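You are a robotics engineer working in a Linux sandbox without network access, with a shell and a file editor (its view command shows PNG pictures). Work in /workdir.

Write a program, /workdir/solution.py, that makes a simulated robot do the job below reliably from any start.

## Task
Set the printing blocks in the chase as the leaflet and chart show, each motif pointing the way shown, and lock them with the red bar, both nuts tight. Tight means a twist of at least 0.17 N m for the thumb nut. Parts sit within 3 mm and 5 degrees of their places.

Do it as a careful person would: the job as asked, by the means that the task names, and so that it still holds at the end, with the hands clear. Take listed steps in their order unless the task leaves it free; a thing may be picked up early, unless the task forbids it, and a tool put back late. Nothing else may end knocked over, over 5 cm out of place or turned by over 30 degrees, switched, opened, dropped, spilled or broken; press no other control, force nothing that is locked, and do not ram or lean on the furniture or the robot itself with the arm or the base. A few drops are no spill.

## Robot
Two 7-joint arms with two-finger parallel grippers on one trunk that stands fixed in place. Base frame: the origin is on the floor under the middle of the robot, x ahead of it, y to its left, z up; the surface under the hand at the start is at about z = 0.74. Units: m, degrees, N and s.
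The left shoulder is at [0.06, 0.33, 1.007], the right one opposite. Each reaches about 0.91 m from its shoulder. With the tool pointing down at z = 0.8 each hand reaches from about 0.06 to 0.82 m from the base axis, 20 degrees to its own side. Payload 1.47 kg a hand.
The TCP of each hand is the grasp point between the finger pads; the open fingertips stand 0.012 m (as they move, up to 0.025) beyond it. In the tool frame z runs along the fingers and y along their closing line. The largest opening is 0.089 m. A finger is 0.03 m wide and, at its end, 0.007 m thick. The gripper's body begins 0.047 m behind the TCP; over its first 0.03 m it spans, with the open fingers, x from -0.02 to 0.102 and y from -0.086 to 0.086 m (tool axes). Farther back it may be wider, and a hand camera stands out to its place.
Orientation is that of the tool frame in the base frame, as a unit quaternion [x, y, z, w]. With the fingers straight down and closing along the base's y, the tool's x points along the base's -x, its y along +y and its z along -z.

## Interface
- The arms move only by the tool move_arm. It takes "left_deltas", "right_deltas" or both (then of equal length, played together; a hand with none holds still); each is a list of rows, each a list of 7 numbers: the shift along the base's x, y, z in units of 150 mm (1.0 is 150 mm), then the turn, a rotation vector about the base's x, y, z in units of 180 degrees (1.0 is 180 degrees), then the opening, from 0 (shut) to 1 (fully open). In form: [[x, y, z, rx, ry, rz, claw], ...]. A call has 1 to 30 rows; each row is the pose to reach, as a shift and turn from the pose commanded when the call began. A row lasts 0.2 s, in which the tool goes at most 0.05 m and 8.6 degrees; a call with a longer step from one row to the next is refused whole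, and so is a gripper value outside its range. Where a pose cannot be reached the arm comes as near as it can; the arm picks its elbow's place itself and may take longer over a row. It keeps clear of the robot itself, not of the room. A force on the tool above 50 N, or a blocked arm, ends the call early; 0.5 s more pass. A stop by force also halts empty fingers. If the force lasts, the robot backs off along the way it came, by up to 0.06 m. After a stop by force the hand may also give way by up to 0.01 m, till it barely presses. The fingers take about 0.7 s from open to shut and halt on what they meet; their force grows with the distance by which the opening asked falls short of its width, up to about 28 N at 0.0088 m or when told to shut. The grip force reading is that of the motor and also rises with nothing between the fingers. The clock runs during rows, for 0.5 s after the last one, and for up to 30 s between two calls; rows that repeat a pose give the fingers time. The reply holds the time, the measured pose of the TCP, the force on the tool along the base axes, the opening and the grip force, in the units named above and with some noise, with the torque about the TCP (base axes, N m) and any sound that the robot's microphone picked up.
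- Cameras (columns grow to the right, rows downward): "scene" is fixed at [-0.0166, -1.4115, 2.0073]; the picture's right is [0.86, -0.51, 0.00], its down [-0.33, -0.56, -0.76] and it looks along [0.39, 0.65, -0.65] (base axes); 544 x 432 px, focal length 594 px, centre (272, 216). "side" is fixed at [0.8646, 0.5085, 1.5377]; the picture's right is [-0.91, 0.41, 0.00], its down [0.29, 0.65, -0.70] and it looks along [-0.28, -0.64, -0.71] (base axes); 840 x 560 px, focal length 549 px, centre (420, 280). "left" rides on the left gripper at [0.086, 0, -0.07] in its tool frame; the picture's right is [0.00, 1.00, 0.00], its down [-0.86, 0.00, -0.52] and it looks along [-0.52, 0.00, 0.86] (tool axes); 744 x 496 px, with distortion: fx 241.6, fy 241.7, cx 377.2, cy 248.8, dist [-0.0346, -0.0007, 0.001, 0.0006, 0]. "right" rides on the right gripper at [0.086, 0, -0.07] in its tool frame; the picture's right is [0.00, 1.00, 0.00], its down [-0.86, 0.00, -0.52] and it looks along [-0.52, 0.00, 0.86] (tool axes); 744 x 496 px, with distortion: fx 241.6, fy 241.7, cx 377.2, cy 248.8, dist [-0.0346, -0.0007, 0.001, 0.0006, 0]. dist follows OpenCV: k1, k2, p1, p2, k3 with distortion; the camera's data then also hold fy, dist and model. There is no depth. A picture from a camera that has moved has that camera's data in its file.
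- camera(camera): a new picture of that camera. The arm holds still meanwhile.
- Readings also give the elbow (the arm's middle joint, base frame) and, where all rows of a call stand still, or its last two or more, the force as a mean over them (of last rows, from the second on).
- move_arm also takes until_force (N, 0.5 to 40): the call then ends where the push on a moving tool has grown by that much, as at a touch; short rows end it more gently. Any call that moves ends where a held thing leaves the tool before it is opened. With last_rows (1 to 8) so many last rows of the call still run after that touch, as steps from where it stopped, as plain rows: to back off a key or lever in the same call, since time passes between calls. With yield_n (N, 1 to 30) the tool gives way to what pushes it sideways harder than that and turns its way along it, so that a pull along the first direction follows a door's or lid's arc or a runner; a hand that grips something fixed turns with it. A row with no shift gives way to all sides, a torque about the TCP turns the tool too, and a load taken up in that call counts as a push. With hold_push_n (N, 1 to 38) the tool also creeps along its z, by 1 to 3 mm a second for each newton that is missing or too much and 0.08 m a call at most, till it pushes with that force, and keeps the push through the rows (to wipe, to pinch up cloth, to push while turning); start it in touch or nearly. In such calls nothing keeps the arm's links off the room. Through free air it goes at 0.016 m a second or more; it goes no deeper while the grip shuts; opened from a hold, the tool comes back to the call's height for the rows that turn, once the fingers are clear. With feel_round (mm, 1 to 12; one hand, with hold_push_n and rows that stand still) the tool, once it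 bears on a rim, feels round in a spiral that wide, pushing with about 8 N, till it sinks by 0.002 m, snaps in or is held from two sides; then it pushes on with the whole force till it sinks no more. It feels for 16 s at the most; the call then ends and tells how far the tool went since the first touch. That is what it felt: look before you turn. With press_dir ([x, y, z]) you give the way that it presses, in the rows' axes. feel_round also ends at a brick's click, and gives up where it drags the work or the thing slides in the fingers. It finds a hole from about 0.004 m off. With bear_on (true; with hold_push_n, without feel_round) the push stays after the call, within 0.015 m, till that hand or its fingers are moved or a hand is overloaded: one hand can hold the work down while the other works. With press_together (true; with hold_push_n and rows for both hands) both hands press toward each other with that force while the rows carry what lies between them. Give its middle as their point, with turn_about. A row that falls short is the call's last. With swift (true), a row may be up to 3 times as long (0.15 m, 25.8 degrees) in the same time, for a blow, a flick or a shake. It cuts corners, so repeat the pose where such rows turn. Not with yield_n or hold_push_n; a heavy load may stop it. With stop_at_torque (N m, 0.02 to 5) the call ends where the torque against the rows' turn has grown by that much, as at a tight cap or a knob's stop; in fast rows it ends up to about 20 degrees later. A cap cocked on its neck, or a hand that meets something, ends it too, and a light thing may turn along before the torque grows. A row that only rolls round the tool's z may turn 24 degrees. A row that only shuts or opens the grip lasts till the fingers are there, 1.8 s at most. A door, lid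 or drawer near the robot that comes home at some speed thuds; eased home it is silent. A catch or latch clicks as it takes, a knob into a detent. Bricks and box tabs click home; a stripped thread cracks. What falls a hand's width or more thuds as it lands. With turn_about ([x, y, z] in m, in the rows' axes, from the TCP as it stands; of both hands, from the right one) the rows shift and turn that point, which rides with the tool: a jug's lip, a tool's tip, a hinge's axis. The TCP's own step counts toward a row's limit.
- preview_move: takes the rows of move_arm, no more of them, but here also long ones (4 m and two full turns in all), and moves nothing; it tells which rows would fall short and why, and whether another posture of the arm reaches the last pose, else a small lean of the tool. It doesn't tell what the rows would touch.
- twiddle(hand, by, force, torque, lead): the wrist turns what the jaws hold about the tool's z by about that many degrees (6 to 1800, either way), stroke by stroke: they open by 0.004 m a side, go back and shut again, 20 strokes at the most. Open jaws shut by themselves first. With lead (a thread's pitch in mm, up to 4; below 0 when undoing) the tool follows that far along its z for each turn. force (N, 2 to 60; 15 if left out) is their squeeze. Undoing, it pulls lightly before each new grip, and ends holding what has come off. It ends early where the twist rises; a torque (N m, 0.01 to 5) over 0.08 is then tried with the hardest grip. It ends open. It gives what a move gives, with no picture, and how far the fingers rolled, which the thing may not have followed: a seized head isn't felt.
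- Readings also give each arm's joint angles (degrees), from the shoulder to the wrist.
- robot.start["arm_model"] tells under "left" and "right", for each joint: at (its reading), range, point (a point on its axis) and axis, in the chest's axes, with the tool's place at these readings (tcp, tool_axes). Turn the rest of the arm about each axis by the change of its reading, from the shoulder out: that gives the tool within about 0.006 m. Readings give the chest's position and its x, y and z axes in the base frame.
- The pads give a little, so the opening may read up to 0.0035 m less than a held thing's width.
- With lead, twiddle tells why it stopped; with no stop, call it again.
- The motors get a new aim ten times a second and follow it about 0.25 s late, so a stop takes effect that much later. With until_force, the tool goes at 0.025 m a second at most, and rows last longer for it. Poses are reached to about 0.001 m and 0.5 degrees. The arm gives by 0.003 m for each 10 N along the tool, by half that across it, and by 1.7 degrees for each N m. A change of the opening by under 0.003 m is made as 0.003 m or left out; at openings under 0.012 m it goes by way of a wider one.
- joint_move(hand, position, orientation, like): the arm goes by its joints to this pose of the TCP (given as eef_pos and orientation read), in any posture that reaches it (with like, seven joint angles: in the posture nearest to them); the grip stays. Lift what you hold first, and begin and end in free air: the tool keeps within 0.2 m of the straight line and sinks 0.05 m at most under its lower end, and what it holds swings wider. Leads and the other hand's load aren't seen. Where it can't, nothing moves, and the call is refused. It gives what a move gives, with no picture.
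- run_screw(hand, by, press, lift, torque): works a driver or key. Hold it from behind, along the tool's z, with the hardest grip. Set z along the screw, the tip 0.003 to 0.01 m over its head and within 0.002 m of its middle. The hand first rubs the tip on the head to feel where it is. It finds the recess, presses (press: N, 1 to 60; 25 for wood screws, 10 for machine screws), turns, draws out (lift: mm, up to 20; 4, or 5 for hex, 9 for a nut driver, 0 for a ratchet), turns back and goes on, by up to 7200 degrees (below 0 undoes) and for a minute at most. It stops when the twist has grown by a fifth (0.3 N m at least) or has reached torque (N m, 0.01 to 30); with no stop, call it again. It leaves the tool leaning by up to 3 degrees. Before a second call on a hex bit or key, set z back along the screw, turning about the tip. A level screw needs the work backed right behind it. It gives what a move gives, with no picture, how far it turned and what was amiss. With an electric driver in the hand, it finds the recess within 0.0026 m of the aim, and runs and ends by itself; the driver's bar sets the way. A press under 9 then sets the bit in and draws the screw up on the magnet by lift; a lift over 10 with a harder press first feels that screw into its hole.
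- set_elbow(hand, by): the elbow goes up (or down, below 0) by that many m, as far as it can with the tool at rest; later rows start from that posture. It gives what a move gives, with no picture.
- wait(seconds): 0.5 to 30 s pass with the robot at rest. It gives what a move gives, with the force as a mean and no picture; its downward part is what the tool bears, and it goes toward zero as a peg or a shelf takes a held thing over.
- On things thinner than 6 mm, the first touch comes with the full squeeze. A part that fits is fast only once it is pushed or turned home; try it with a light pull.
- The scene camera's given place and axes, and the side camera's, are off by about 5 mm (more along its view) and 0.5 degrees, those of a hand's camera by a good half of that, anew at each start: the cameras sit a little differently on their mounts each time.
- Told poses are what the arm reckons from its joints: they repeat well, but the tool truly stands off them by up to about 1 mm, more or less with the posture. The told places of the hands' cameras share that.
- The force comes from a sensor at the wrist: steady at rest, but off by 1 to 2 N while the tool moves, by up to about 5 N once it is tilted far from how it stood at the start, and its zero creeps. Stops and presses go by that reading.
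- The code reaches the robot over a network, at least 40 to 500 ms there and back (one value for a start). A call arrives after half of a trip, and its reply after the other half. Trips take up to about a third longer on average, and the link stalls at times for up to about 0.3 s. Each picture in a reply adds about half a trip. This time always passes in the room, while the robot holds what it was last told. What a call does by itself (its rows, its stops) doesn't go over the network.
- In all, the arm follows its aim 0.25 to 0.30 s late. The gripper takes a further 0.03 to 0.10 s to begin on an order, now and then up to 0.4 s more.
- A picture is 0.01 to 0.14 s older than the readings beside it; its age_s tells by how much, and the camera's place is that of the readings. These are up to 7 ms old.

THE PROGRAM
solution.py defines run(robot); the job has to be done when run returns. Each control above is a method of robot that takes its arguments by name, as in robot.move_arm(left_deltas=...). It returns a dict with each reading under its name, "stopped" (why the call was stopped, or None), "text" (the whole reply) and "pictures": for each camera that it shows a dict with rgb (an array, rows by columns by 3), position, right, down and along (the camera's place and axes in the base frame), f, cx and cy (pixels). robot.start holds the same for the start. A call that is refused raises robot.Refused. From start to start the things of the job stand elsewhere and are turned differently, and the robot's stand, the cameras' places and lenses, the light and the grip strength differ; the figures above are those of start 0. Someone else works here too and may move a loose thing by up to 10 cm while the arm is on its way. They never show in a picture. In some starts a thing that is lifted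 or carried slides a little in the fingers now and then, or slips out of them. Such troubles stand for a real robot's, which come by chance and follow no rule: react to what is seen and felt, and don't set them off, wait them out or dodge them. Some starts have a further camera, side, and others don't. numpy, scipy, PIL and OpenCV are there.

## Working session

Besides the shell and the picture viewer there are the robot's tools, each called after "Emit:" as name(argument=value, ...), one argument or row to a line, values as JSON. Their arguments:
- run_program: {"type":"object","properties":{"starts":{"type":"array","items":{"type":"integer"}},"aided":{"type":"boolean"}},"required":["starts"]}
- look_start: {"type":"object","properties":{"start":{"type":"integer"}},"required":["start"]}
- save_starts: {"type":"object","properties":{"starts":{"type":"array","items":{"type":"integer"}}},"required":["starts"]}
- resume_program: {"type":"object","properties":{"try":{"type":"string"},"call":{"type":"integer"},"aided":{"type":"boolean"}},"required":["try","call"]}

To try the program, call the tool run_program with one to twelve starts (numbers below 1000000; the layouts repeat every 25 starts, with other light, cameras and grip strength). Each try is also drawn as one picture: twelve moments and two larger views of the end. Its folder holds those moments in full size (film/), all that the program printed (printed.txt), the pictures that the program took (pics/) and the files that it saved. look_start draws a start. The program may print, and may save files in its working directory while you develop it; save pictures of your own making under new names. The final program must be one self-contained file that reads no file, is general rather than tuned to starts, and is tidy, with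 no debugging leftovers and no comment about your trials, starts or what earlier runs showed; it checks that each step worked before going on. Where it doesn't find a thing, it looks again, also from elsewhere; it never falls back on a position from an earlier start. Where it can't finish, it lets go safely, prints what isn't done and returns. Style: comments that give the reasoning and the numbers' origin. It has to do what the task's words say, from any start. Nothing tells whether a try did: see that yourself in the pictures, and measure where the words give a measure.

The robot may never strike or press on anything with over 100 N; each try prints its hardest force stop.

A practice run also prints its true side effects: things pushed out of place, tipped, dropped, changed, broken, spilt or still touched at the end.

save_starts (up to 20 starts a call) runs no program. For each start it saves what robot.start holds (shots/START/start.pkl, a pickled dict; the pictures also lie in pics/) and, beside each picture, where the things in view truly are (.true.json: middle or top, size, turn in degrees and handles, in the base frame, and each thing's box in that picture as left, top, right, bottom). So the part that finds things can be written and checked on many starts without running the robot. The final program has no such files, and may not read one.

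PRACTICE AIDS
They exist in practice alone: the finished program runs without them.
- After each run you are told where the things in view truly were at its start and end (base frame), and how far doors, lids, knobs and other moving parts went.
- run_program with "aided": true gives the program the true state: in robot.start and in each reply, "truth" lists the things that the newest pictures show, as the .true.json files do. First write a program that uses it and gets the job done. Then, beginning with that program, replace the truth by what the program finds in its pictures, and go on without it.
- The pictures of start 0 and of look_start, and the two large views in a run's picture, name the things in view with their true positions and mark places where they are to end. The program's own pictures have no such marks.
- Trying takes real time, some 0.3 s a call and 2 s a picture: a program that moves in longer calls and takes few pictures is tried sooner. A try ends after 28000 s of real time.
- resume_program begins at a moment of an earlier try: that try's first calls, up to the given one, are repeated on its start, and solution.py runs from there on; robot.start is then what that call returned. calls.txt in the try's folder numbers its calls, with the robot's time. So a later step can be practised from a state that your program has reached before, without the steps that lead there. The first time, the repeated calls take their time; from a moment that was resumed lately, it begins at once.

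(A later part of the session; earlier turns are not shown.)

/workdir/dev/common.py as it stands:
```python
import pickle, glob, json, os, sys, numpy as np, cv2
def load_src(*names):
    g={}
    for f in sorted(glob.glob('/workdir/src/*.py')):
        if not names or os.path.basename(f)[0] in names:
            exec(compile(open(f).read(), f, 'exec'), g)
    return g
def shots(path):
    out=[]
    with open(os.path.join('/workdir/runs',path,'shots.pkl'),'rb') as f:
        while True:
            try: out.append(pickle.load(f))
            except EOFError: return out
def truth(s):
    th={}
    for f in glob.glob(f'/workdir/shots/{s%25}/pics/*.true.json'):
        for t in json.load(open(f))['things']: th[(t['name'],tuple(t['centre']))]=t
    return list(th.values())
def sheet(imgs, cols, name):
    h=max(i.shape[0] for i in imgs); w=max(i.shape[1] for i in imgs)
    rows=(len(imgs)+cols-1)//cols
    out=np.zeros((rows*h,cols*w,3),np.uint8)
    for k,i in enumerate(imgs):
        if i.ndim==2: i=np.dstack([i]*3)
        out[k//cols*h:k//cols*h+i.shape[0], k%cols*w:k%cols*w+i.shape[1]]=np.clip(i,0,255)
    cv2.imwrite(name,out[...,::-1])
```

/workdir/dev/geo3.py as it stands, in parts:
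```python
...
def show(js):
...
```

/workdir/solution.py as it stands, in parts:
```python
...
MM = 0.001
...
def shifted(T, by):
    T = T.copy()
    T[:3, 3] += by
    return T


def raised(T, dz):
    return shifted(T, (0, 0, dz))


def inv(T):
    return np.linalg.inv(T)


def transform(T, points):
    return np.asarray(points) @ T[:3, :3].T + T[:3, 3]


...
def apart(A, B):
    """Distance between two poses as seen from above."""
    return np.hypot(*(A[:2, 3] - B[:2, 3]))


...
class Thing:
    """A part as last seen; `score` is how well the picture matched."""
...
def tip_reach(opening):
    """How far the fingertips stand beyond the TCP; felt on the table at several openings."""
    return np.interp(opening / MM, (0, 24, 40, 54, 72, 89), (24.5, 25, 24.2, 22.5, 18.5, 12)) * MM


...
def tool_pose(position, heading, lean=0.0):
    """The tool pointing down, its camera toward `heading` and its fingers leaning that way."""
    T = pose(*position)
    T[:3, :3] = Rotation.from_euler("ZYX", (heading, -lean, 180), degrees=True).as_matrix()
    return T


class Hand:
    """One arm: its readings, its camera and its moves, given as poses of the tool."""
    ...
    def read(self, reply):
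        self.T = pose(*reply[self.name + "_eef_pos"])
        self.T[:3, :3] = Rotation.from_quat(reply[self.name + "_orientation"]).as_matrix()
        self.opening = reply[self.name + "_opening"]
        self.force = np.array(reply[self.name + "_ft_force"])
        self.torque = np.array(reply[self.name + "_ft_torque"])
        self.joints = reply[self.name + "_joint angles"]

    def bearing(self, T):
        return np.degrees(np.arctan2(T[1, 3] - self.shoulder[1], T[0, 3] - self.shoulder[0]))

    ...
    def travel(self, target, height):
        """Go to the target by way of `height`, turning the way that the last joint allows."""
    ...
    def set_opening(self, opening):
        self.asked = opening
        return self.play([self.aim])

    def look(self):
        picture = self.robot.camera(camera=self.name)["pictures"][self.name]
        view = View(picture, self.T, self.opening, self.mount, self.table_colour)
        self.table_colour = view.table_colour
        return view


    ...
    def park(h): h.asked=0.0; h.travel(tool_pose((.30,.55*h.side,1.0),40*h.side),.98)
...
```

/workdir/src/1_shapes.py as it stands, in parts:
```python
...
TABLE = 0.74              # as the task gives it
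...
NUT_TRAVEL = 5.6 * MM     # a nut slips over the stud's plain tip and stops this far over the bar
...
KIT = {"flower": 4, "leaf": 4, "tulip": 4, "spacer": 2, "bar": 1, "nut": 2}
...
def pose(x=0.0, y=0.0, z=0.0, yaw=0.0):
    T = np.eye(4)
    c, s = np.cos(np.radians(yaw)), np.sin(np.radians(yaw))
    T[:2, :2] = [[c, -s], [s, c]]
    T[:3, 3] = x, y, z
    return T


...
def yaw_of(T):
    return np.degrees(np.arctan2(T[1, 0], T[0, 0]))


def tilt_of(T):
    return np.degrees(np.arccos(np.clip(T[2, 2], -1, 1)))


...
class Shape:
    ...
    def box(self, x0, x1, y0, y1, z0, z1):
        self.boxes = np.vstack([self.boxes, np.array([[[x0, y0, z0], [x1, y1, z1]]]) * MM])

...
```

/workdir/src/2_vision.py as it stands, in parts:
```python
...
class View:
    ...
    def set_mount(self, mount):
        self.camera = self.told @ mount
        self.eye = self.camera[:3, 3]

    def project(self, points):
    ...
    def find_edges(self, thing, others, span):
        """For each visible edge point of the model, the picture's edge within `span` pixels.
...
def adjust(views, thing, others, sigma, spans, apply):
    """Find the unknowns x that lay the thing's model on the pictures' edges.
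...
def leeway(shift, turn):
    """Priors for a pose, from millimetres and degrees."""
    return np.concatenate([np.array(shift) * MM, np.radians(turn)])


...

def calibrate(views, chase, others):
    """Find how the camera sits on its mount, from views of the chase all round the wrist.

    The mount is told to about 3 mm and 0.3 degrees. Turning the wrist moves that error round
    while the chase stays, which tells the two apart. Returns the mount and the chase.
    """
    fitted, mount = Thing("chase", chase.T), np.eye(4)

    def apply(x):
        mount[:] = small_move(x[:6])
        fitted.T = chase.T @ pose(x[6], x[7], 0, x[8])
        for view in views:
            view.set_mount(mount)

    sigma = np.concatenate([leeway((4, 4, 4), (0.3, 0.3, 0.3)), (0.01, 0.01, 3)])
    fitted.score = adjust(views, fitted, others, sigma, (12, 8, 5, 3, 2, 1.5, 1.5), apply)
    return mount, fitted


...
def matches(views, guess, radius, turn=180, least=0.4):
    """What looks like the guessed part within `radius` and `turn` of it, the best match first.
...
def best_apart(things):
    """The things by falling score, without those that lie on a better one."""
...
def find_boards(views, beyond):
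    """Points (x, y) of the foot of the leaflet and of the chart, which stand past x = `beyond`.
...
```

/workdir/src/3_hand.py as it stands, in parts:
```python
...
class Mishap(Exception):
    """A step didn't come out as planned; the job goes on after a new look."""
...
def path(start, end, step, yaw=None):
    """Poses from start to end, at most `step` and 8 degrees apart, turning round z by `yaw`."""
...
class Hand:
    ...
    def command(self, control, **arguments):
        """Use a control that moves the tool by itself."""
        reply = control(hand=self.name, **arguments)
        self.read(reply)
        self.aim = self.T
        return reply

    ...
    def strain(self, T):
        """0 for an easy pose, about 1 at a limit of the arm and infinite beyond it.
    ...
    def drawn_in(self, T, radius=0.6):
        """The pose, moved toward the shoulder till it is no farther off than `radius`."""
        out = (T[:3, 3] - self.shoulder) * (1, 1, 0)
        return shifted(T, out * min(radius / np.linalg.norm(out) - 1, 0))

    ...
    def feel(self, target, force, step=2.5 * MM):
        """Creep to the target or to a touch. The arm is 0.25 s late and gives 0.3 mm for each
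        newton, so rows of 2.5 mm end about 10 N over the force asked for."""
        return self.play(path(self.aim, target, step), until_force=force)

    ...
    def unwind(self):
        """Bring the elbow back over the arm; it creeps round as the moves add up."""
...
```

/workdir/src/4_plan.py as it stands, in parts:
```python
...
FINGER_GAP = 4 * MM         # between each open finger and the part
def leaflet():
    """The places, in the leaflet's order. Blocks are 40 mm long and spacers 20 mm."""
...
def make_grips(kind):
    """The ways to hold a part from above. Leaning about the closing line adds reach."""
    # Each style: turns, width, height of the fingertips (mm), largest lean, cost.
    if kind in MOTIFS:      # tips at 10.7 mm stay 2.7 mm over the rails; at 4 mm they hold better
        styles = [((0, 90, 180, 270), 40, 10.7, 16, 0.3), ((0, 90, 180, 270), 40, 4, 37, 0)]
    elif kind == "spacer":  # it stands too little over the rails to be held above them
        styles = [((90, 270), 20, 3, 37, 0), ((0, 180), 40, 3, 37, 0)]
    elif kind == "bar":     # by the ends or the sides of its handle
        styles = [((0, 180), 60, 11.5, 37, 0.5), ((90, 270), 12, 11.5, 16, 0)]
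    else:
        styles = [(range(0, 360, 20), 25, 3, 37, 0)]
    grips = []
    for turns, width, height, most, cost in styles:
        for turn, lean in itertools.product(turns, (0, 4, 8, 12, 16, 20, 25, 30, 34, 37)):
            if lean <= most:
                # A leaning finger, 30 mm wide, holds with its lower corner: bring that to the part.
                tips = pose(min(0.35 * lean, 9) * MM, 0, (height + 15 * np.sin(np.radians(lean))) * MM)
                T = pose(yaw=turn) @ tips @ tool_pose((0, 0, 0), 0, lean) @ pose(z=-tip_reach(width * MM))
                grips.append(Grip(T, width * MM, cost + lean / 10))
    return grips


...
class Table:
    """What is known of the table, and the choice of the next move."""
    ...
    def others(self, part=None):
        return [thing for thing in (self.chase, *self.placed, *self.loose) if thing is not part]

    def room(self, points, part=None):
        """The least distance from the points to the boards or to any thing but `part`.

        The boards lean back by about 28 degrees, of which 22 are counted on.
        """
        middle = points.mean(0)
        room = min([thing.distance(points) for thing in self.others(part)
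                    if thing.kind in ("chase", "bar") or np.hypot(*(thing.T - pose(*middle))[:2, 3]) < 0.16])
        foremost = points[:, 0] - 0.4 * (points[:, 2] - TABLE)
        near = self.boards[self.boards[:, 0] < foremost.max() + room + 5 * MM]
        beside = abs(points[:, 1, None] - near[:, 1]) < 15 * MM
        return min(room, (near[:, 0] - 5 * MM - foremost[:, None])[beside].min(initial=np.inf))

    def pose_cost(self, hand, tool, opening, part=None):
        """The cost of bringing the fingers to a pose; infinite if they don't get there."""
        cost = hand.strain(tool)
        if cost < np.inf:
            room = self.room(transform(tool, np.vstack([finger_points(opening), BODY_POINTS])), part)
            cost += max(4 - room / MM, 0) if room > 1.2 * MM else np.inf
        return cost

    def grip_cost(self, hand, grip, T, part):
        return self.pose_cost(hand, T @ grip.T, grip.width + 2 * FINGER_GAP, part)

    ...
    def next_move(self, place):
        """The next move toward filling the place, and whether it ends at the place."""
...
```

```bash
cd /workdir && (python dev/t5.py 13 14 15 16 17 18 & python dev/t5.py 19 20 21 22 23 24 ; wait) | sed 's/^\([0-9]* \)[0-9]*s/\1/' | awk '{o=$1; for(i=2;i<=NF;i++) if ($i ~ /[>!\/]|^c[0-9]/) o=o" "$i; print o}'; python - <<'EOF'
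import sys,time; sys.path.insert(0,'/workdir/dev')
from common import *
globals().update(load_src('1','2','3','4'))
print([ (s,t['centre'],t['yaw']) for s in range(25) for t in truth(s) if 'bar' in t['name'] and t['centre'][0]>.81])
for g in GRIPS['bar']:
    T=pose(.834,-.01,TABLE)@g.T
    if abs(yaw_of(T))<10:
        wrist = T[:3, 3] - 0.247 * T[:3, 2] - (0.06,-.33,1.007)
        along = wrist @ T[:3, 2]
        print(round(180-tilt_of(T)),np.hypot(along, np.sqrt(wrist @ wrist - along ** 2) - 0.076))
EOF
```

```text
19 leR/16p, tuR/16p, flR/16, leL/30p c6, baR/20,
13 spL/25p, leL/16, baR/25,
20 leL/16, flL/20p, leR/25p c7, baR/12,
14 spL/25>(0.58,-0.20), tuR/4, flR/4, baR/25,
21 spR/16p, tuR/4, tuR/12p, flR/4, leL/12p, baR/8,
15 !!FAIL leR/8, nuL/4
22 spL/30p c6, flL/4, leR/16, tuL/20p, flR/16, leL/12>(0.73,0.15), leL/8, baR/20,
16 spL/34>(0.43,-0.20) c7, leL/8, tuR/8, leL/34p c7, baR/8,
23 tuL/8, baL/16,
17 tuR/12>(0.73,-0.20), leL/8p, baR/16, nuL/8
24 spL/8>(0.55,0.13), flL/8,
18 spR/4p, tuL/4, tuR/30p, leL/25p, baR/16>(0.58,-0.32),
[(6, [0.854, -0.01, 0.751], -90.0)]
0 0.7616469753432724
4 0.7457767375756491
8 0.7303738336756694
12 0.715544362085868
16 0.7013968046022707
20 0.6880405917977019
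25 0.6726230347478882
30 0.6574633760668918
34 0.6464482521626146
37 0.6389950409688625
```

```bash
cd /workdir && python - <<'EOF'
s=open('src/4_plan.py').read()
s=s.replace("((0, 180), 60, 11.5, 37, 0.5)","((0, 180), 60, 11.5, 45, 0.5)")
s=s.replace("(0, 4, 8, 12, 16, 20, 25, 30, 34, 37)):","(0, 4, 8, 12, 16, 20, 25, 29, 33, 37, 41, 45)):")
open('src/4_plan.py','w').write(s)
EOF
cat > src/5_job.py <<'EOF'


# ---------------------------------------------------------------------------------------------
# The job
# ---------------------------------------------------------------------------------------------
SURVEYS = (((0.37, 0.42), (0.62, 0.4), (0.62, 0.1), (0.37, 0.1)),
           ((0.3, 0.58), (0.52, 0.56), (0.7, 0.26), (0.48, 0.25), (0.54, 0.0), (0.3, 0.22)))
TIGHT = 0.25                # N m; half as much again as asked, for the friction in the reading


class Job:
    def __init__(self, robot):
        self.robot = robot
        self.hands = [Hand(robot, name) for name in ("left", "right")]
        self.hand = self.hands[0]       # the one at work; the other is parked
        self.table = None

    def use(self, hand):
        for other in self.hands:
            if other is not hand:
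                other.park()
        self.hand = hand
        hand.unwind()

    # Finding things ---------------------------------------------------------------------------

    def overview(self, hand, spots):
        """Pictures from 0.3 m up, the camera looking nearly straight down."""
        self.use(hand)
        hand.asked = 0.0                # shut fingers hide the least
        views = []
        for x, y in spots:
            hand.travel(tool_pose((x, y * hand.side, TABLE + 0.2), 0, 25))
            views.append(hand.look())
        return views

    def find_chase(self, hand):
        """Find the chase and calibrate the hand's camera on it. Returns it and the overview."""
        views = []
        for spots in SURVEYS:
            views += self.overview(hand, spots)
            for guess in matches(views, Thing("chase", pose(0.65, 0, TABLE)), 0.4, turn=30, least=0.5)[:1]:
                middle = hand.drawn_in(guess.T @ pose(-0.11, 0, 0.13), 0.65)
                around = []
                for roll in (120, 40, -40, -120):
                    hand.travel(tool_pose(middle[:3, 3], hand.bearing(middle) + roll))
                    around.append(hand.look())
                mount, chase = calibrate(around, guess)
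                if chase.score > 0.55:
                    hand.mount = mount
                    for view in views:
                        view.set_mount(mount)
                    return chase, views
        raise Mishap("the chase was not found")

    def begin(self):
        (chase, left), (_, right) = (self.find_chase(hand) for hand in self.hands)
        self.table = Table(self.hands, chase, find_boards(left + right, chase.T[0, 3] + 0.05))
        self.take_stock(left + right)
        corners = transform(chase.T, chase.shape.edges[:, 0])
        self.table.area = Delaunay([*corners[:, :2], *(part.T[:2, 3] for part in self.table.loose)])

    def take_stock(self, views):
        """List the loose parts. If one is missing, look again from other places."""
        if not self.table.find_loose(views):
            for hand in sorted(self.hands, key=lambda hand: hand.parked):
                views = views + self.overview(hand, SURVEYS[1])
            self.table.find_loose(views)

    def survey(self):
        hands = sorted(self.hands, key=lambda hand: hand.parked)
        self.take_stock([view for hand in hands for view in self.overview(hand, SURVEYS[0])])

    def see_chase(self, view, held=()):
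        """The chase as this picture has it, which takes out what the arm is off by here."""
        chase = fit([view], self.table.chase, [*self.table.placed, *held],
                    leeway((1, 1, 0.5), (0, 0, 0.15)), (4, 2.5, 1.5))
        return chase if chase.score > 0.3 else self.table.chase

    # Handling ---------------------------------------------------------------------------------

    def pick(self, part, grip):
        """Look at the part from close by and grip it. False if it isn't as it was planned for."""
        hand = self.hand
        hand.asked = grip.width + 2 * FINGER_GAP
        hand.travel(raised(part.T @ grip.T, HOVER))
        before = part.T
        self.table.find_again(part, hand.look())
        if apart(before, part.T) > 6 * MM or self.table.grip_cost(hand, grip, part.T, part) == np.inf:
            return False
        tool = part.T @ grip.T
        hand.move(raised(tool, 26 * MM))
        if hand.feel(tool, 6, step=4 * MM):
            raise Mishap(f"the fingers met something beside the {part.kind}")
        hand.set_opening(0.0)
        self.check_grip(grip)
        return True

    def check_grip(self, grip):
        if abs(self.hand.opening - grip.width) > 3.5 * MM:
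            raise Mishap("the part isn't in the fingers as it should be")

    def bring(self, part, grip, drop):
        """Carry the part over `drop`. Returns a picture from there and the grip as it now is."""
        hand = self.hand
        hand.travel(raised(drop @ grip.T, HOVER))
        self.check_grip(grip)
        view = hand.look()
        closing = abs(grip.T[:3, 1])    # the part can slide and turn only in the plane of the pads
        sigma = leeway(3 - 2 * closing, 0.5 + 3 * closing)
        if part.kind == "nut":
            sigma = leeway((2, 2, 2), (2, 2, 0))
        held = fit([view], Thing(part.kind, hand.T @ inv(grip.T)), (), sigma, (10, 6, 4, 2.5, 1.5, 1.5))
        return view, held, grip._replace(T=inv(held.T) @ hand.T)

    def lower(self, seat, offsets=((0, 0),)):
        """Lower the held part till the tool is at `seat`; where it meets a rim, try beside."""
        hand = self.hand
        for x, y in offsets:
            tool = shifted(seat, (x * MM, y * MM, 0))
            hand.move(raised(tool, min(hand.aim[2, 3] - tool[2, 3], 28 * MM)))
            hand.feel(raised(tool, -2 * MM), 8)
            if hand.T[2, 3] - seat[2, 3] < 2.5 * MM:
                return True
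            hand.move(raised(hand.aim, 5 * MM))
        return False

    def let_go(self, grip):
        hand = self.hand
        hand.set_opening(grip.width + 2 * FINGER_GAP)
        hand.move(raised(hand.aim, HOVER))

    def set_down(self, part, grip, spot):
        _, _, grip = self.bring(part, grip, spot)
        if not self.lower(spot @ grip.T):
            raise Mishap("something lies where the part was to be set down")
        self.let_go(grip)
        part.T = spot

    def put_in(self, part, grip, drop, place):
        """Put the held part in at its place, by way of `drop`."""
        hand, table = self.hand, self.table
        view, held, grip = self.bring(part, grip, drop)
        chase = self.see_chase(view, [held])
        drop = chase.T @ inv(table.chase.T) @ drop
        if place.kind == "nut":
            drop = raised(drop, NUT_TRAVEL)
        # The chamfers take up 1.2 mm, so steps of 1.8 mm miss nothing.
        offsets = [(0, y) for y in (0, 1.8, -1.8, 3.6, -3.6)]
        if place.kind in ("bar", "nut"):
            offsets = [(0, 0), (1.5, 0), (-1.5, 0), (0, 1.5), (0, -1.5), *itertools.product((1.8, -1.8), repeat=2)]
        if not self.lower(drop @ grip.T, offsets):
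            raise Mishap(f"{place.name} doesn't go in")
        short = apart(drop, chase.T @ place.T)
        if 3 * MM < short < 10 * MM:
            hand.move(raised(hand.aim, 1.5 * MM))       # take the push off the floor
            hand.feel(shifted(hand.aim, (short + 2 * MM) * chase.T[:3, 0]), 8, step=1.5 * MM)
        self.check_grip(grip)
        part.T = hand.T @ inv(grip.T)
        part.T = pose(*part.T[:2, 3], drop[2, 3], yaw_of(drop))
        self.let_go(grip)

    def offset(self, part, place):
        """Look at a part that was put in. Returns its pose as seen from its place."""
        view = self.hand.look()
        chase = self.see_chase(view, [part])
        seen = fit([view], part, self.table.others(part), leeway((3, 2, 1.5), (1, 1, 2)), (8, 5, 3, 1.5, 1.5))
        if seen.score < 0.35:
            raise Mishap(f"{place.name} isn't where it was let go")
        part.T = self.table.chase.T @ inv(chase.T) @ seen.T
        return inv(chase.T @ pose(*place.T[:3, 3])) @ seen.T

    def push_home(self, part, place):
        """Push a part up its lane with the shut fingers, 3 mm over the floor."""
        hand, table = self.hand, self.table
        behind = (10 if part.kind == "spacer" else 20) * MM + 15 * MM
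        short = apart(part.T, table.chase.T @ place.T)
        ways = []
        for aside, lean in itertools.product((0, -6 * MM, 6 * MM), (0, 5, 10, 15, 20)):
            height = (3 + 15 * np.sin(np.radians(lean))) * MM
            end = (table.chase.T @ pose(*place.T[:3, 3]) @ tool_pose((2 * MM - behind, aside, height), 0, lean)
                   @ pose(z=-tip_reach(0)))
            start = shifted(end, -(short + 7 * MM) * table.chase.T[:3, 0])
            ways.append((hand.strain(end) + table.pose_cost(hand, start, 0, part) + lean / 10 + abs(aside) / MM, start, end))
        cost, start, end = min(ways, key=lambda way: way[0])
        if cost == np.inf:
            raise Mishap(f"no room to push {place.name}")
        hand.asked = 0.0
        hand.travel(raised(start, HOVER))
        hand.move(raised(start, 26 * MM))
        if hand.feel(start, 6, step=4 * MM):
            raise Mishap(f"the fingers met something behind {place.name}")
        hand.feel(end, 8)
        hand.move(shifted(hand.aim, -5 * MM * table.chase.T[:3, 0]))
        part.T = table.chase.T @ pose(*place.T[:3, 3], yaw_of(inv(table.chase.T) @ part.T))
        hand.move(raised(hand.aim, HOVER + 10 * MM))

    def tighten(self, nut, place):
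        """Run the nut down its stud (1 mm a turn) till the twist reaches TIGHT."""
        hand = self.hand
        stud = self.see_chase(hand.look(), [nut]).T @ place.T
        # The fingertips stay 4.5 mm over the nut's foot, so that they never rub on the bar.
        height = NUT_TRAVEL + 4.5 * MM + tip_reach(25 * MM)
        tool = tool_pose(raised(stud, height)[:3, 3], hand.bearing(stud))
        hand.travel(raised(tool, 20 * MM))
        if hand.feel(tool, 6):
            raise Mishap(f"the fingers met something beside {place.name}")
        for _ in range(5):
            reply = hand.command(self.robot.twiddle, by=1800, lead=1.0, torque=TIGHT)
            if "twist" in (reply["stopped"] or ""):
                break
        hand.asked = 25 * MM + 2 * FINGER_GAP + 4 * MM
        hand.move(raised(hand.aim, HOVER))
        nut.T = self.table.chase.T @ place.T

    def fill(self, place):
        """One try at a place. Returns whether it is filled; a try may only bring a part nearer."""
        move, direct = self.table.next_move(place)
        part = move.part
        self.use(move.hand)
        if not self.pick(part, move.grip):
            return False
        if not direct:
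            self.set_down(part, move.grip, move.drop)
            return False
        self.put_in(part, move.grip, move.drop, place)
        if place.kind == "nut":
            self.tighten(part, place)
        for _ in range(3):
            x, y, z = self.offset(part, place)[:3, 3] / MM
            if abs(y) > 2.5 or abs(z) > 3:
                break
            if x > -1.5:
                self.table.loose.remove(part)
                self.table.placed.append(part)
                return True
            if place.kind not in ("bar", "nut"):
                self.push_home(part, place)
        raise Mishap(f"{place.name} doesn't sit in its place")

    def recover(self):
        hand = self.hand
        hand.set_opening(max(hand.opening + 2 * FINGER_GAP, hand.asked))
        hand.move(raised(hand.aim, HOVER))
        self.survey()

    def do(self):
        self.begin()
        for place in leaflet():
            for _ in range(8):
                try:
                    if self.fill(place):
                        break
                except Mishap as mishap:
                    print(f"{place.name}: {mishap}")
                    self.recover()
            else:
                print("not done:", place.name)
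                break
        self.hand.park()


def run(robot):
    Job(robot).do()
EOF
python - <<'EOF'
s=open('/workdir/src/2_vision.py').read()
s=s.replace("def calibrate(views, chase, others):","def calibrate(views, chase):").replace("fitted.score = adjust(views, fitted, others, sigma, (12,","fitted.score = adjust(views, fitted, (), sigma, (12,")
open('/workdir/src/2_vision.py','w').write(s)
s=open('/workdir/src/4_plan.py').read()
s=s.replace('''    def room(self, points, part=None):''','''    def find_loose(self, views):
        """Find the parts that aren't placed yet. Returns whether all are there."""
        wanted = {kind: count - sum(part.kind == kind for part in self.placed) for kind, count in KIT.items()}
        self.loose, found = [], []
        for kind in filter(wanted.get, wanted):
            guesses = matches(views, Thing(kind, pose(0.55, -0.05, TABLE)), 0.72, least=0.5)
            found += self.confirm(views, guesses, KIT[kind] + 4)
        for part in best_apart(found):
            if wanted[part.kind]:
                wanted[part.kind] -= 1
                self.loose.append(part)
        return not any(wanted.values())

    def confirm(self, views, guesses, most, part=None):
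        """Those of the first guesses on free table whose edges fit too.

        Pattern times edges scores 0.5 to 0.9 for a part, and under 0.35 for a chance likeness.
        """
        found = []
        free = (guess for guess in guesses if self.room(guess.T[None, :3, 3] + (0, 0, MM), part) > 5 * MM)
        for guess in itertools.islice(free, most):
            found.append(fit(views, guess, self.others(part)))
            found[-1].score *= guess.score
        return [thing for thing in best_apart(found) if thing.score > 0.38]

    def find_again(self, part, view):
        """Measure a part anew. It may have been moved, by up to 0.1 m."""
        for radius, turn in ((8 * MM, 10), (0.12, 180)):
            for seen in self.confirm([view], matches([view], part, radius, turn), 4, part):
                part.T, part.score = seen.T, seen.score
                return
        raise Mishap(f"the {part.kind} isn't where it was")

    def room(self, points, part=None):''')
open('/workdir/src/4_plan.py','w').write(s)
EOF
cat > dev/log.py <<'EOF'


# ======================= development logging (not part of the final program) ==================
import pickle as _pk, time as _time, traceback as _tb
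_log = open('log.txt', 'w', buffering=1)
_n = dict(shot=0, call=0)
def L(*a): print(*a, file=_log)
def _p(T): return '(%.1f %.1f %.1f y%.1f t%.1f)' % (*(T[:3, 3] * 1000), yaw_of(T), tilt_of(T))
_look = Hand.look
def _logged_look(self):
    v = _look(self)
    pic = dict(right=v.told[:3,0], down=v.told[:3,1], along=v.told[:3,2], position=v.told[:3,3],
               f=v.focal[0], fy=v.focal[1], cx=v.centre[0], cy=v.centre[1], dist=v.dist)
    with open('shots.pkl', 'ab') as f:
        _pk.dump(dict(h=self.name, pic=pic, call=_n['call'], tool=self.T, opening=self.opening, mount=self.mount.copy(), table=self.table_colour), f)
    v.number = _n['shot']; _n['shot'] += 1
    L('      [shot', v.number, self.name, 'call', _n['call'], ']')
    return v
Hand.look = _logged_look
class _Spy:
    def __init__(self, robot): self._r = robot; self.start = robot.start; self.Refused = robot.Refused
    def __getattr__(self, name):
        f = getattr(self._r, name)
        def g(**k):
            reply = f(**k); _n['call'] += 1
            if name != 'camera':
                h = k.get('hand') or ('left' if 'left_deltas' in k else 'right')
                extra = [l for l in reply['text'].split('\n') if l.strip() and not any(x in l for x in ('_eef','_ori','_ft_','_open','_grip','_joint','_elbow','chest','clock','joints allow','_mean'))]
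                q = Rotation.from_quat(reply[h + '_orientation']).as_matrix()
                L('      .%d %.0fs %s %s' % (_n['call'], reply['clock'], name[:4], h[0]), np.round(np.array(reply[h + '_eef_pos']) * 1000, 1), 'h%.1f' % np.degrees(np.arctan2(q[1,0], q[0,0])),
                  'o%.1f' % (reply[h + '_opening'] * 1000), 'F', reply[h + '_ft_force'], 'tz%.3f' % reply[h + '_ft_torque'][2], np.round(reply[h + '_joint angles']).astype(int), 'e%.2f' % reply[h + '_elbow'][2],
                  'uf' if 'until_force' in k else '', ' | '.join(extra)[:300])
            return reply
        return g
_fit = fit
def fit(views, thing, *a, **k):
    r = _fit(views, thing, *a, **k)
    if len(views) < 8:
        d = inv(thing.T) @ r.T
        L('      fit', thing.kind, [getattr(v, 'number', -1) for v in views], 'pre %.2f score %.2f' % (thing.score, r.score), _p(r.T), 'd', np.round(d[:3, 3] * 1000, 1), np.round(np.degrees(Rotation.from_matrix(d[:3, :3]).as_rotvec()), 1))
        with open('fits.pkl', 'ab') as f:
            _pk.dump(dict(shots=[getattr(v, 'number', -1) for v in views], kind=thing.kind, T0=thing.T, T=r.T, score=r.score), f)
    return r
def _trace(cls, name, show=None):
    f = getattr(cls, name)
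    def g(self, *a, **k):
        t = _time.process_time()
        if cls is Job: L(' ', name, *[x.name if isinstance(x, (Place, Hand)) else x.kind + _p(x.T) if isinstance(x, Thing) else '' for x in a])
        try: r = f(self, *a, **k)
        except Mishap as e:
            L('  !!', name, 'Mishap:', e); raise
        if show: L('   =', name, show(self, r, *a), '%.1fs' % (_time.process_time() - t))
        return r
    setattr(cls, name, g)
for _m in [m for m in vars(Job) if m[0] != '_' and m not in ('offset', 'find_chase', 'check_grip', 'use', 'see_chase', 'let_go', 'do')]: _trace(Job, _m)
_trace(Job, 'offset', lambda s, r, *a: _p(r))
_trace(Job, 'find_chase', lambda s, r, h: '%s %.2f mount %s' % (_p(r[0].T), r[0].score, np.round(h.mount[:3, 3] * 1000, 1)))
_trace(Table, 'find_loose', lambda s, r, *a: str(r) + ' ' + ' '.join('%s%s%.2f' % (p.kind[:2], _p(p.T), p.score) for p in s.loose))
_trace(Table, 'next_move', lambda s, r, *a: 'direct %s cost %.1f %s %s%s lean %.0f width %.0f drop %s' % (r[1], r[0].cost, r[0].hand.name, r[0].part.kind, _p(r[0].part.T), 180 - tilt_of(r[0].grip.T), r[0].grip.width * 1000, _p(r[0].drop)))
_print = print
def print(*a, **k):
    _print(*a, **k)
    if 'file' not in k: _print('PRINT', *a, file=_log)
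_run = run
def run(robot):
    try: _run(_Spy(robot))
    except BaseException:
        L(_tb.format_exc()); raise
EOF
cat > build.sh <<'EOF'
#!/bin/sh
cd /workdir
if [ "$1" = final ]; then cat src/[1-9]*.py > solution.py; else cat src/[1-9]*.py dev/log.py > solution.py; fi
python -c "import ast;ast.parse(open('solution.py').read())" && wc -l solution.py
EOF
chmod +x build.sh; ./build.sh; python -m pyflakes solution.py 2>&1 | head; head -c 700 runs/007_start6/calls.txt
```

```text
1215 solution.py
python3.13: No module named pyflakes
1 4.8 s move_arm
2 7.4 s move_arm
3 12.3 s move_arm
4 14.9 s move_arm
5 17.1 s move_arm
6 17.5 s camera
7 20.0 s move_arm
8 20.3 s camera
9 23.4 s move_arm
10 23.9 s camera
11 26.3 s move_arm
12 26.6 s camera
13 30.6 s move_arm
14 30.9 s camera
15 34.8 s move_arm
16 35.1 s camera
17 38.8 s move_arm
18 39.1 s camera
19 42.7 s move_arm
20 43.0 s camera
21 48.0 s move_arm
22 51.0 s move_arm
23 53.3 s move_arm
24 53.6 s camera
25 56.1 s move_arm
26 56.4 s camera
27 60.0 s move_arm
28 60.3 s camera
29 63.1 s move_arm
30 63.4 s camera
31 68.5 s move_arm
32 69.8 s move_arm
33 70.1 s camera
34 74.7 s move_arm
35 75.0 s camera
36 78.6 s move_arm
37 79.0 s camera
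38 82.6 s move_arm
39 82.9 s camera
40
```

Emit:
run_program(
  starts=[0],
)

```text
start 0: the program ran to its end; ended at 1030 s after 401 calls; force stops 0; side effects: none; picture: runs/008_start0/film.png
truly, at the start (base frame, m): flower block middle [0.801, 0.067, 0.752], turned 141.0 degrees; leaf block middle [0.695, 0.07, 0.752], turned -88.0 degrees; tulip block middle [0.54, -0.382, 0.752], turned 26.0 degrees; half spacer middle [0.757, 0.133, 0.748], turned -173.0 degrees; tulip block middle [0.549, 0.082, 0.752], turned 53.0 degrees; flower block middle [0.718, -0.624, 0.752], turned 138.0 degrees; leaf block middle [0.534, -0.013, 0.752], turned -51.0 degrees; flower block middle [0.524, -0.535, 0.752], turned 142.0 degrees; leaf block middle [0.376, -0.312, 0.752], turned -8.0 degrees; tulip block middle [0.473, 0.055, 0.752], turned 4.0 degrees; half spacer middle [0.782, -0.38, 0.748], turned 142.0 degrees; tulip block middle [0.399, -0.207, 0.752], turned -20.0 degrees; flower block middle [0.615, -0.644, 0.752], turned 139.0 degrees; leaf block middle [0.604, 0.195, 0.752], turned -147.0 degrees; locking bar middle [0.783, -0.167, 0.751], turned -93.0 degrees; thumb nut middle [0.556, 0.288, 0.746], turned -93.0 degrees
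truly, at the end (base frame, m): flower block middle [0.801, 0.067, 0.752], turned 141.0 degrees; leaf block middle [0.695, 0.07, 0.752], turned -88.0 degrees; tulip block middle [0.54, -0.382, 0.752], turned 26.0 degrees; half spacer middle [0.69, -0.293, 0.756], turned -90.0 degrees; tulip block middle [0.549, 0.082, 0.752], turned 53.0 degrees; flower block middle [0.718, -0.624, 0.752], turned 138.0 degrees; leaf block middle [0.534, -0.013, 0.752], turned -51.0 degrees; flower block middle [0.524, -0.535, 0.752], turned 142.0 degrees; leaf block middle [0.376, -0.312, 0.752], turned -8.0 degrees; tulip block middle [0.473, 0.055, 0.752], turned 4.0 degrees; half spacer middle [0.69, -0.169, 0.756], turned -90.0 degrees; tulip block middle [0.399, -0.207, 0.752], turned -20.0 degrees; flower block middle [0.615, -0.644, 0.752], turned 139.0 degrees; leaf block middle [0.604, 0.195, 0.752], turned -147.0 degrees; locking bar middle [0.783, -0.167, 0.751], turned -93.0 degrees; thumb nut middle [0.556, 0.288, 0.746], turned -93.0 degrees
the spacer of column 4: the part isn't in the fingers as it should be
the spacer of column 4: the spacer of column 4 doesn't sit in its place
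the spacer of column 4: no way to bring a spacer there
the spacer of column 4: no way to bring a spacer there
the spacer of column 4: no way to bring a spacer there
the spacer of column 4: no way to bring a spacer there
the spacer of column 4: no way to bring a spacer there
not done: the spacer of column 4
```

```bash
cd /workdir && sed -n '/find_loose/,$p' runs/008_start0/log.txt | cut -c1-250 | head -120; grep find_chase runs/008_start0/log.txt
```

```text
   = find_loose True fl(718.0 -623.6 739.9 y-42.3 t0.0)0.82 ba(763.0 -164.6 741.6 y-3.5 t0.0)0.78 nu(689.0 -531.3 739.5 y-0.7 t0.0)0.76 le(376.8 -311.3 741.1 y81.9 t0.0)0.67 tu(399.7 -206.0 741.4 y70.0 t0.0)0.66 tu(473.8 56.5 742.3 y94.7 t0.0)0.65 fl
  fill the spacer of column 2
   = next_move direct True cost 4.0 right spacer(781.8 -379.1 741.1 y51.4 t0.0) lean 4 width 20 drop (673.2 -168.3 748.0 y-179.7 t0.0) 0.1s
      .39 103s move r [ 592.  -195.6  940.3] h-105.8 o0.0 F [0.2, 0.1, 0.0] tz-0.010 [ 152  -24 -130  100  -20   66  133] e1.26  
      .40 106s join r [ 592.3 -196.4  939.8] h-105.8 o0.0 F [0.2, 0.3, 0.2] tz-0.010 [ 16  16  -2 101   1  63 120] e1.27  
  pick spacer(781.8 -379.1 741.1 y51.4 t0.0) 
      .41 111s move r [ 780.9 -378.4  815.1] h-38.6 o28.1 F [0.2, 0.2, 0.1] tz0.000 [-4 63  2 46 -4 68 37] e1.10  
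      [shot 16 right call 42 ]
      fit spacer [16] pre 0.74 score 0.95 (782.0 -378.7 741.3 y51.9 t0.0) d [0.4 0.1 0.2] [0.  0.  0.5]
      .43 112s move r [ 781.4 -378.5  796.9] h-38.1 o28.1 F [0.0, 0.1, 0.0] tz0.000 [-4 64  2 47 -4 66 37] e1.09  
      .44 114s move r [ 781.4 -378.   770.6] h-38.1 o28.1 F [-0.1, 0.1, -0.1] tz0.000 [-4 66  1 48 -4 63 37] e1.08 uf 
      .45 115s move r [ 781.5 -378.   770.8] h-38.1 o20.0 F [0.2, 0.1, 0.1] tz-0.010 [-4 66  1 48 -4 63 37] e1.08  
  put_in spacer(782.0 -378.7 741.3 y51.9 t0.0)   the spacer of column 2
  bring spacer(782.0 -378.7 741.3 y51.9 t0.0)  
      .46 120s move r [ 644.5 -222.5  830.1] h60.1 o20.0 F [0.2, 0.1, -0.3] tz0.000 [-12  33  26  99 -14  48 -42] e1.23  
      .47 122s move r [ 673.3 -168.7  821.4] h90.2 o20.0 F [0.0, 0.2, -0.4] tz0.000 [ -8  44  30  84 -20  56 -66] e1.19  
      [shot 17 right call 48 ]
      fit spacer [17] pre 1.00 score 0.97 (673.2 -169.8 791.7 y-179.8 t2.5) d [ 0.1  1.5 -0.8] [ 2.5 -0.   0. ]
      fit chase [17] pre 0.85 score 0.91 (700.5 -199.6 742.7 y-0.1 t0.0) d [ 0.1 -0.5  2.7] [ 0.   0.  -0.3]
  lower  
      .49 123s move r [ 673.7 -168.3  808.6] h89.7 o20.0 F [0.1, 0.0, -0.2] tz0.000 [-10  45  30  86 -18  53 -66] e1.18  
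      .50 126s move r [ 673.9 -170.4  779.2] h89.7 o20.0 F [-1.1, -2.7, 2.8] tz0.030 [ -9  48  29  86 -20  50 -66] e1.17 uf 
      .51 127s move r [ 673.5 -169.   778. ] h90.1 o28.1 F [0.1, 0.1, 0.0] tz0.000 [ -9  48  29  86 -19  51 -67] e1.17  
      .52 128s move r [ 674.  -168.5  823.8] h90.1 o28.1 F [0.0, 0.1, -0.2] tz0.000 [-10  44  31  84 -18  56 -67] e1.19  
  offset spacer(673.9 -170.4 750.7 y179.9 t0.0) the spacer of column 2
      [shot 18 right call 53 ]
      fit chase [18] pre 0.85 score 0.90 (700.8 -199.5 742.4 y-0.1 t0.0) d [ 0.5 -0.4  2.4] [ 0.   0.  -0.3]
      fit spacer [18] pre 0.70 score 0.86 (674.1 -168.8 750.7 y179.8 t0.7) d [-0.2 -1.5 -0. ] [ 0.7 -0.  -0.1]
   = offset (-16.7 -0.4 0.3 y179.9 t0.7) 0.0s
  push_home spacer(673.5 -168.6 748.3 y-179.9 t0.7) the spacer of column 2
      .54 133s move r [ 643.2 -167.8  820.1] h0.2 o0.0 F [0.1, 0.2, 0.1] tz0.000 [  5  36  14  93 -10  52  22] e1.22  
      .55 134s move r [ 643.9 -168.4  801.4] h0.2 o0.0 F [0.1, 0.2, 0.2] tz0.000 [  5  38  13  93 -10  50  22] e1.21  
      .56 136s move r [ 643.8 -167.9  775.2] h0.2 o0.0 F [0.3, 0.2, 0.2] tz0.000 [  5  40  12  94 -11  47  22] e1.20 uf 
      .57 139s move r [ 665.2 -167.7  775.2] h0.2 o0.0 F [-3.1, -0.3, 1.0] tz-0.010 [  6  44  12  87 -11  50  21] e1.18 uf 
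      .58 140s move r [ 662.  -168.1  775.6] h0.2 o0.0 F [0.2, 0.1, 0.0] tz0.000 [  6  43  12  88 -11  50  21] e1.19  
      .59 141s move r [ 662.  -168.4  830.6] h0.2 o0.0 F [0.0, 0.2, 0.1] tz0.000 [  5  38  13  87 -10  56  20] e1.20  
  offset spacer(690.2 -168.2 748.0 y-179.9 t0.0) the spacer of column 2
      [shot 19 right call 60 ]
      fit chase [19] pre 0.85 score 0.84 (701.2 -198.9 742.4 y-0.0 t0.0) d [0.8 0.2 2.4] [ 0.   0.  -0.3]
      fit spacer [19] pre 0.70 score 0.94 (690.1 -168.0 749.9 y180.0 t0.8) d [ 0.2 -0.2  1.9] [-0.1 -0.8 -0.1]
   = offset (-1.1 -0.0 -0.5 y-180.0 t0.8) 0.0s
  fill the spacer of column 4
   = next_move direct False cost 3.5 left spacer(757.5 134.4 741.1 y-82.1 t0.0) lean 8 width 20 drop (625.0 25.0 740.0 y-90.0 t0.0) 0.3s
      .61 146s move r [ 300.5 -550.3 1000.1] h-40.1 o0.0 F [0.3, 0.2, 0.0] tz0.000 [-27 -30 -13 139  -7  71   4] e1.29  
  pick spacer(757.5 134.4 741.1 y-82.1 t0.0) 
      .62 151s move l [756.7 133.9 829.7] h7.9 o28.1 F [-0.1, -0.1, 0.1] tz0.000 [-141  -65  132   54   43   68    8] e1.10  
      .63 152s move l [757.2 134.3 816.2] h7.9 o28.1 F [0.1, -0.4, 0.1] tz-0.010 [-141  -66  132   55   44   66    8] e1.09  
      [shot 20 left call 64 ]
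      fit spacer [20] pre 0.64 score 0.85 (757.7 133.2 740.8 y-83.3 t0.0) d [-0.3  0.1 -0.3] [ 0.   0.  -1.2]
      .65 153s move l [756.9 133.4 796.5] h6.6 o28.1 F [0.1, -0.3, 0.3] tz0.000 [-141  -68  133   56   44   64    6] e1.09  
      .66 156s move l [757.2 133.2 770.5] h6.6 o28.1 F [0.3, 0.0, 0.3] tz0.010 [-142  -69  136   56   43   61    7] e1.08 uf 
      .67 157s move l [757.2 133.2 770.6] h6.6 o0.0 F [0.0, -0.2, 0.2] tz0.000 [-142  -69  136   56   43   61    7] e1.08  
  !! pick Mishap: the part isn't in the fingers as it should be
  !! fill Mishap: the part isn't in the fingers as it should be
PRINT the spacer of column 4: the part isn't in the fingers as it should be
  recover
      .68 158s move l [757.2 133.2 770.6] h6.6 o8.1 F [0.0, -0.3, 0.2] tz0.010 [-142  -69  136   56   43   61    7] e1.08  
      .69 159s move l [757.  133.5 815.7] h6.6 o8.1 F [-0.2, -0.2, 0.1] tz0.000 [-141  -66  134   56   42   65    7] e1.09  
  survey
  overview left 
      .70 162s move l [637.5 167.4 939.8] h6.6 o8.1 F [-0.1, -0.5, 0.3] tz0.010 [-115  -35  119   95   32   62    3] e1.23  
      .71 165s join l [637.8 167.  940.2] h6.6 o8.1 F [-0.1, -0.1, 0.1] tz-0.010 [16 21  1 96 -4 56 25] e1.26  
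      .72 169s move l [369.2 420.2 939.9] h-0.2 o0.0 F [0.4, -0.4, -0.6] tz0.030 [ -2 -50 -21 168 -13  36 -11] e1.23  
      [shot 21 left call 73 ]
      .74 172s move l [620.2 399.8 939.7] h-0.1 o0.0 F [0.3, 0.0, -0.5] tz0.010 [ 16   6 -24 124  13  26 -18] e1.29  
      [shot 22 left call 75 ]
      .76 176s move l [619.5 100.2 939.8] h-0.1 o0.0 F [0.3, -0.1, -0.4] tz0.010 [ 42  14 -19 113 -11  31  33] e1.28  
      [shot 23 left call 77 ]
      .78 179s move l [369.8 100.5 939.8] h-0.1 o0.0 F [0.4, -0.1, -0.6] tz0.000 [ 51 -26  -8 153 -33  39  66] e1.29  
      [shot 24 left call 79 ]
  overview right 
      .80 183s move l [ 299.9  550.5 1000.2] h40.1 o0.0 F [-0.1, -0.2, 0.2] tz0.000 [ 24 -51 -49 136 -36  84  32] e1.22  
      .81 186s move r [ 369.6 -419.8  939.9] h-0.2 o0.0 F [0.2, -0.1, 0.3] tz-0.010 [ -8 -48 -14 168  -3  35 -17] e1.24  
      [shot 25 right call 82 ]
      .83 189s move r [ 620.3 -399.6  939.6] h-0.2 o0.0 F [0.1, 0.4, 0.2] tz-0.050 [  5   6 -13 124  11  26 -16] e1.29  
      [shot 26 right call 84 ]
      .85 192s move r [ 619.9 -100.3  940. ] h0.0 o0.0 F [0.2, 0.1, 0.0] tz-0.030 [ 28  14  -4 113 -17  32  37] e1.28  
      [shot 27 right call 86 ]
      .87 196s move r [ 369.9 -100.1  940.2] h0.1 o0.0 F [0.2, 0.0, 0.1] tz-0.020 [ 37 -26   6 153 -24  37  60] e1.29  
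      [shot 28 right call 88 ]
  take_stock 
   = find_loose True ba(763.2 -164.5 741.8 y-3.5 t0.0)0.90 fl(718.4 -624.2 740.1 y-42.6 t0.0)0.86 tu(399.5 -206.6 741.0 y70.1 t0.0)0.82 le(376.7 -312.1 740.9 y82.0 t0.0)0.82 tu(540.7 -381.4 741.5 y115.3 t0.0)0.76 le(696.3 71.4 742.4 y1.4 t0.0)0.75 nu
  fill the spacer of column 4
   = next_move direct False cost 2.5 left spacer(715.5 175.1 739.8 y-87.4 t0.0) lean 0 width 20 drop (625.0 25.0 740.0 y-90.0 t0.0) 0.2s
      .89 217s move r [ 300.5 -550.3  999.8] h-39.7 o0.0 F [0.2, 0.1, 0.1] tz0.000 [ 12 -43 -42 137 -28  78  24] e1.25  
  pick spacer(715.5 175.1 739.8 y-87.4 t0.0) 
      .90 222s move l [715.2 175.2 812.4] h2.6 o28.1 F [-0.4, -0.2, 0.4] tz-0.010 [ 37  58 -41  66  37  68  -1] e1.13  
      [shot 29 left call 91 ]
      fit spacer [29] pre 0.70 score 0.90 (714.5 175.3 739.8 y-87.3 t0.0) d [-0.2  0.4 -0. ] [0.  0.  0.1]
      .92 223s move l [714.2 175.1 794.1] h2.6 o28.1 F [-0.1, -0.1, 0.5] tz0.000 [ 37  59 -40  67  37  66  -1] e1.12  
      .93 225s move l [714.6 175.4 767.8] h3.1 o28.1 F [-0.3, 0.2, 0.5] tz-0.010 [ 36  61 -39  67  38  64  -1] e1.11 uf 
      .94 226s move l [714.6 175.3 767.7] h3.0 o20.0 F [-0.3, 0.2, 0.3] tz0.000 [ 36  61 -39  68  38  64  -1] e1.11  
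  set_down spacer(714.5 175.3 739.8 y-87.3 t0.0)  
  bring spacer(714.5 175.3 739.8 y-87.3 t0.0)  
      .95 230s move l [625.   24.9 812.7] h-0.0 o20.0 F [-0.2, -0.2, 0.1] tz0.000 [ 55  51 -40  79  34  62  10] e1.16  
      [shot 30 left call 96 ]
      fit spacer [30] pre 1.00 score 0.94 (621.9 24.9 782.1 y-90.0 t3.1) d [-0.1 -3.  -2.7] [-3.  0.  0.]
  lower 
      .97 231s move l [626.   25.1 799.3] h0.0 o20.0 F [-0.3, -0.2, -0.1] tz0.000 [ 58  51 -42  83  36  57   9] e1.16  
      .98 234s move l [626.6  24.9 768.7] h0.0 o20.0 F [-0.3, -0.3, -0.1] tz0.010 [ 57  54 -40  83  38  54   8] e1.15 uf 
      .99 235s move l [626.7  24.9 768.7] h0.0 o28.1 F [-0.2, -0.1, 0.5] tz0.010 [ 57  54 -40  83  38  54   8] e1.15  
      .100 237s move l [626.3  24.9 813.5] h0.0 o28.1 F [0.0, 0.1, 0.3] tz0.000 [ 58  50 -41  83  35  58  10] e1.17  
  fill the spacer of column 4
   = next_move direct True cost 2.4 right spacer(625.0 25.0 740.0 y-90.0 t0.0) lean 0 width 20 drop (673.8 -292.3 748.0 y0.3 t0.0) 0.1s
      .101 242s move l [299.8 549.7 999.8] h40.1 o28.1 F [-0.4, -0.1, 0.3] tz-0.010 [ 30 -57 -51 136 -41  89  38] e1.19  
      .102 243s move l [299.9 549.7 999.8] h40.0 o28.1 F [-0.4, 0.0, 0.3] tz-0.010 [ 30 -57 -51 136 -41  89  38] e1.19  
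  pick spacer(625.0 25.0 740.0 y-90.0 t0.0) 
      .103 248s move r [624.8  25.6 829.6] h0.0 o28.1 F [-0.2, 0.0, 0.0] tz0.010 [ 42  49 -16  70  13  64  26] e1.16  
      .104 249s move r [625.1  25.4 813.1] h0.0 o28.1 F [0.3, 0.2, 0.2] tz0.000 [ 42  50 -15  70  13  61  26] e1.16  
      [shot 31 right call 105 ]
      fit spacer [31] pre 0.76 score 0.82 (626.3 25.3 740.3 y-90.0 t0.0) d [-0.3 -0.2  0.3] [0. 0. 0.]
      .106 250s move r [626.   25.1 793.7] h0.0 o28.1 F [-0.1, 0.5, 0.3] tz-0.010 [ 42  52 -15  71  14  59  25] e1.15  
      .107 252s move r [626.5  25.1 768.5] h0.0 o28.1 F [0.1, 0.1, 0.1] tz0.000 [ 41  54 -14  71  14  57  25] e1.14 uf 
      .108 253s move r [626.5  25.2 768.6] h-0.0 o20.0 F [0.1, 0.1, 0.2] tz0.000 [ 41  54 -14  71  14  57  25] e1.14  
  put_in spacer(626.3 25.3 740.3 y-90.0 t0.0)   the spacer of column 4
  bring spacer(626.3 25.3 740.3 y-90.0 t0.0)  
      .109 258s move r [ 674.2 -292.3  820.7] h90.0 o20.0 F [0.3, 0.0, -0.1] tz0.010 [  7  37  -5  90   4  53 -89] e1.21  
      .110 259s move r [ 673.7 -292.3  821.4] h90.5 o20.0 F [0.3, 0.1, -0.1] tz0.010 [  7  37  -5  90   3  53 -89] e1.21  
      [shot 32 right call 111 ]
      fit spacer [32] pre 1.00 score 0.94 (673.6 -294.4 792.3 y0.5 t3.0) d [-0.1 -2.1 -1.2] [-3.1  0.   0.1]
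  find_chase left
   = find_chase (700.4 -199.1 740.0 y0.3 t0.0) 0.85 mount [3.7 3.1 3.1] 0.5s
  find_chase right
   = find_chase (699.2 -198.5 740.0 y-0.1 t0.0) 0.82 mount [ 3.2  3.6 -3. ] 0.5s
```

```bash
cd /workdir && git add -A src dev/*.py build.sh >/dev/null; git -c user.name=a -c user.email=a@b commit -qm wip; cat >> dev/common.py <<'EOF'
def pickles(path,name):
    out=[]
    with open(os.path.join('/workdir/runs',path,name),'rb') as f:
        while True:
            try: out.append(pickle.load(f))
            except EOFError: return out
def load_views(G,path):
    out=[]
    for x in shots(path):
        if 'rgb' not in x['pic']:
            f=f"/workdir/runs/{path}/pics/{x['call']:03d}_{x['h']}.png"
            if not os.path.exists(f): out.append(None); continue
            x['pic']['rgb']=cv2.imread(f)[...,::-1]
        v=G['View'](x['pic'],x['tool'],x['opening'],x['mount'],x['table']); v.h=x['h']; v.mount=x['mount']; v.number=len(out)
        out.append(v)
    return out
def overlay(G,v,things,zoom=3,pad=25,others=(),box=None):
    im=cv2.resize(v.rgb.astype(np.uint8),None,fx=zoom,fy=zoom,interpolation=cv2.INTER_CUBIC)
    alluv=[]
    for t in things:
        p,uv,n,k=v.find_edges(t,others,2.5)
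        m=v.project(G['transform'](t.T,p)) if len(p) else np.zeros((0,2))
        for a,b in zip(m,uv):
            cv2.circle(im,tuple(np.round((a+.5)*zoom-.5).astype(int).tolist()),1,(255,0,0),-1)
            cv2.circle(im,tuple(np.round((b+.5)*zoom-.5).astype(int).tolist()),1,(0,255,255),-1)
        alluv.append(v.project(G['transform'](t.T,t.shape.edges[:,0])))
    a=np.vstack(alluv); lo=np.maximum(a.min(0)-pad,0).astype(int)*zoom; hi=(a.max(0)+pad).astype(int)*zoom
    if box: lo=np.array(box[:2])*zoom; hi=np.array(box[2:])*zoom
    return im[lo[1]:hi[1],lo[0]:hi[0]]
EOF
ls runs/008_start0/pics | wc -l; grep -c shot runs/008_start0/log.txt; cat > dev/t6.py <<'EOF'
import sys,time; sys.path.insert(0,'/workdir/dev')
from common import *
G=load_src('1','2'); globals().update(G)
np.set_printoptions(precision=2,suppress=True,linewidth=200)
V=load_views(G,'008_start0')
out=[]
for h in (0,1):
    A=V[8*h+4:8*h+8]
    for g in (pose(.7,-.2,TABLE),pose(.704,-.204,TABLE)):
        mount,ch=calibrate(A,Thing('chase',g))
        print(mount[:3,3]*1000,np.degrees(Rotation.from_matrix(mount[:3,:3]).as_rotvec()),ch.T[:3,3]*1000,ch.score)
    for v in A: 
        f=fit([v],ch,sigma=leeway((3,3,3),(1,1,1))); print('   ',f.T[:3,3]*1000,tilt_of(f.T),f.score, len(v.find_edges(f,(),1.5)[0]))
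    out+=[overlay(G,v,[ch],2,box=(0,0,744,400)) for v in A[1:3]]
sheet(out,1,'pics/a.png')
im=cv2.imread('pics/a.png'); cv2.imwrite('pics/a.png',im[800:2400])
EOF
python dev/t6.py
```

```text
320
156bash: git: command not found
bash: git: command not found
Traceback (most recent call last):
  File "/workdir/dev/t6.py", line 10, in <module>
    mount,ch=calibrate(A,Thing('chase',g))
             ~~~~~~~~~^^^^^^^^^^^^^^^^^^^^
  File "/workdir/src/2_vision.py", line 168, in calibrate
    fitted.score = adjust(views, fitted, (), sigma, (12, 8, 5, 3, 2, 1.5, 1.5), apply)
                   ~~~~~~^^^^^^^^^^^^^^^^^^^^^^^^^^^^^^^^^^^^^^^^^^^^^^^^^^^^^^^^^^^^^
  File "/workdir/src/2_vision.py", line 124, in adjust
    apply(x * sigma)
    ~~~~~^^^^^^^^^^^
  File "/workdir/src/2_vision.py", line 165, in apply
    view.set_mount(mount)
    ^^^^^^^^^^^^^^
AttributeError: 'NoneType' object has no attribute 'set_mount'
```

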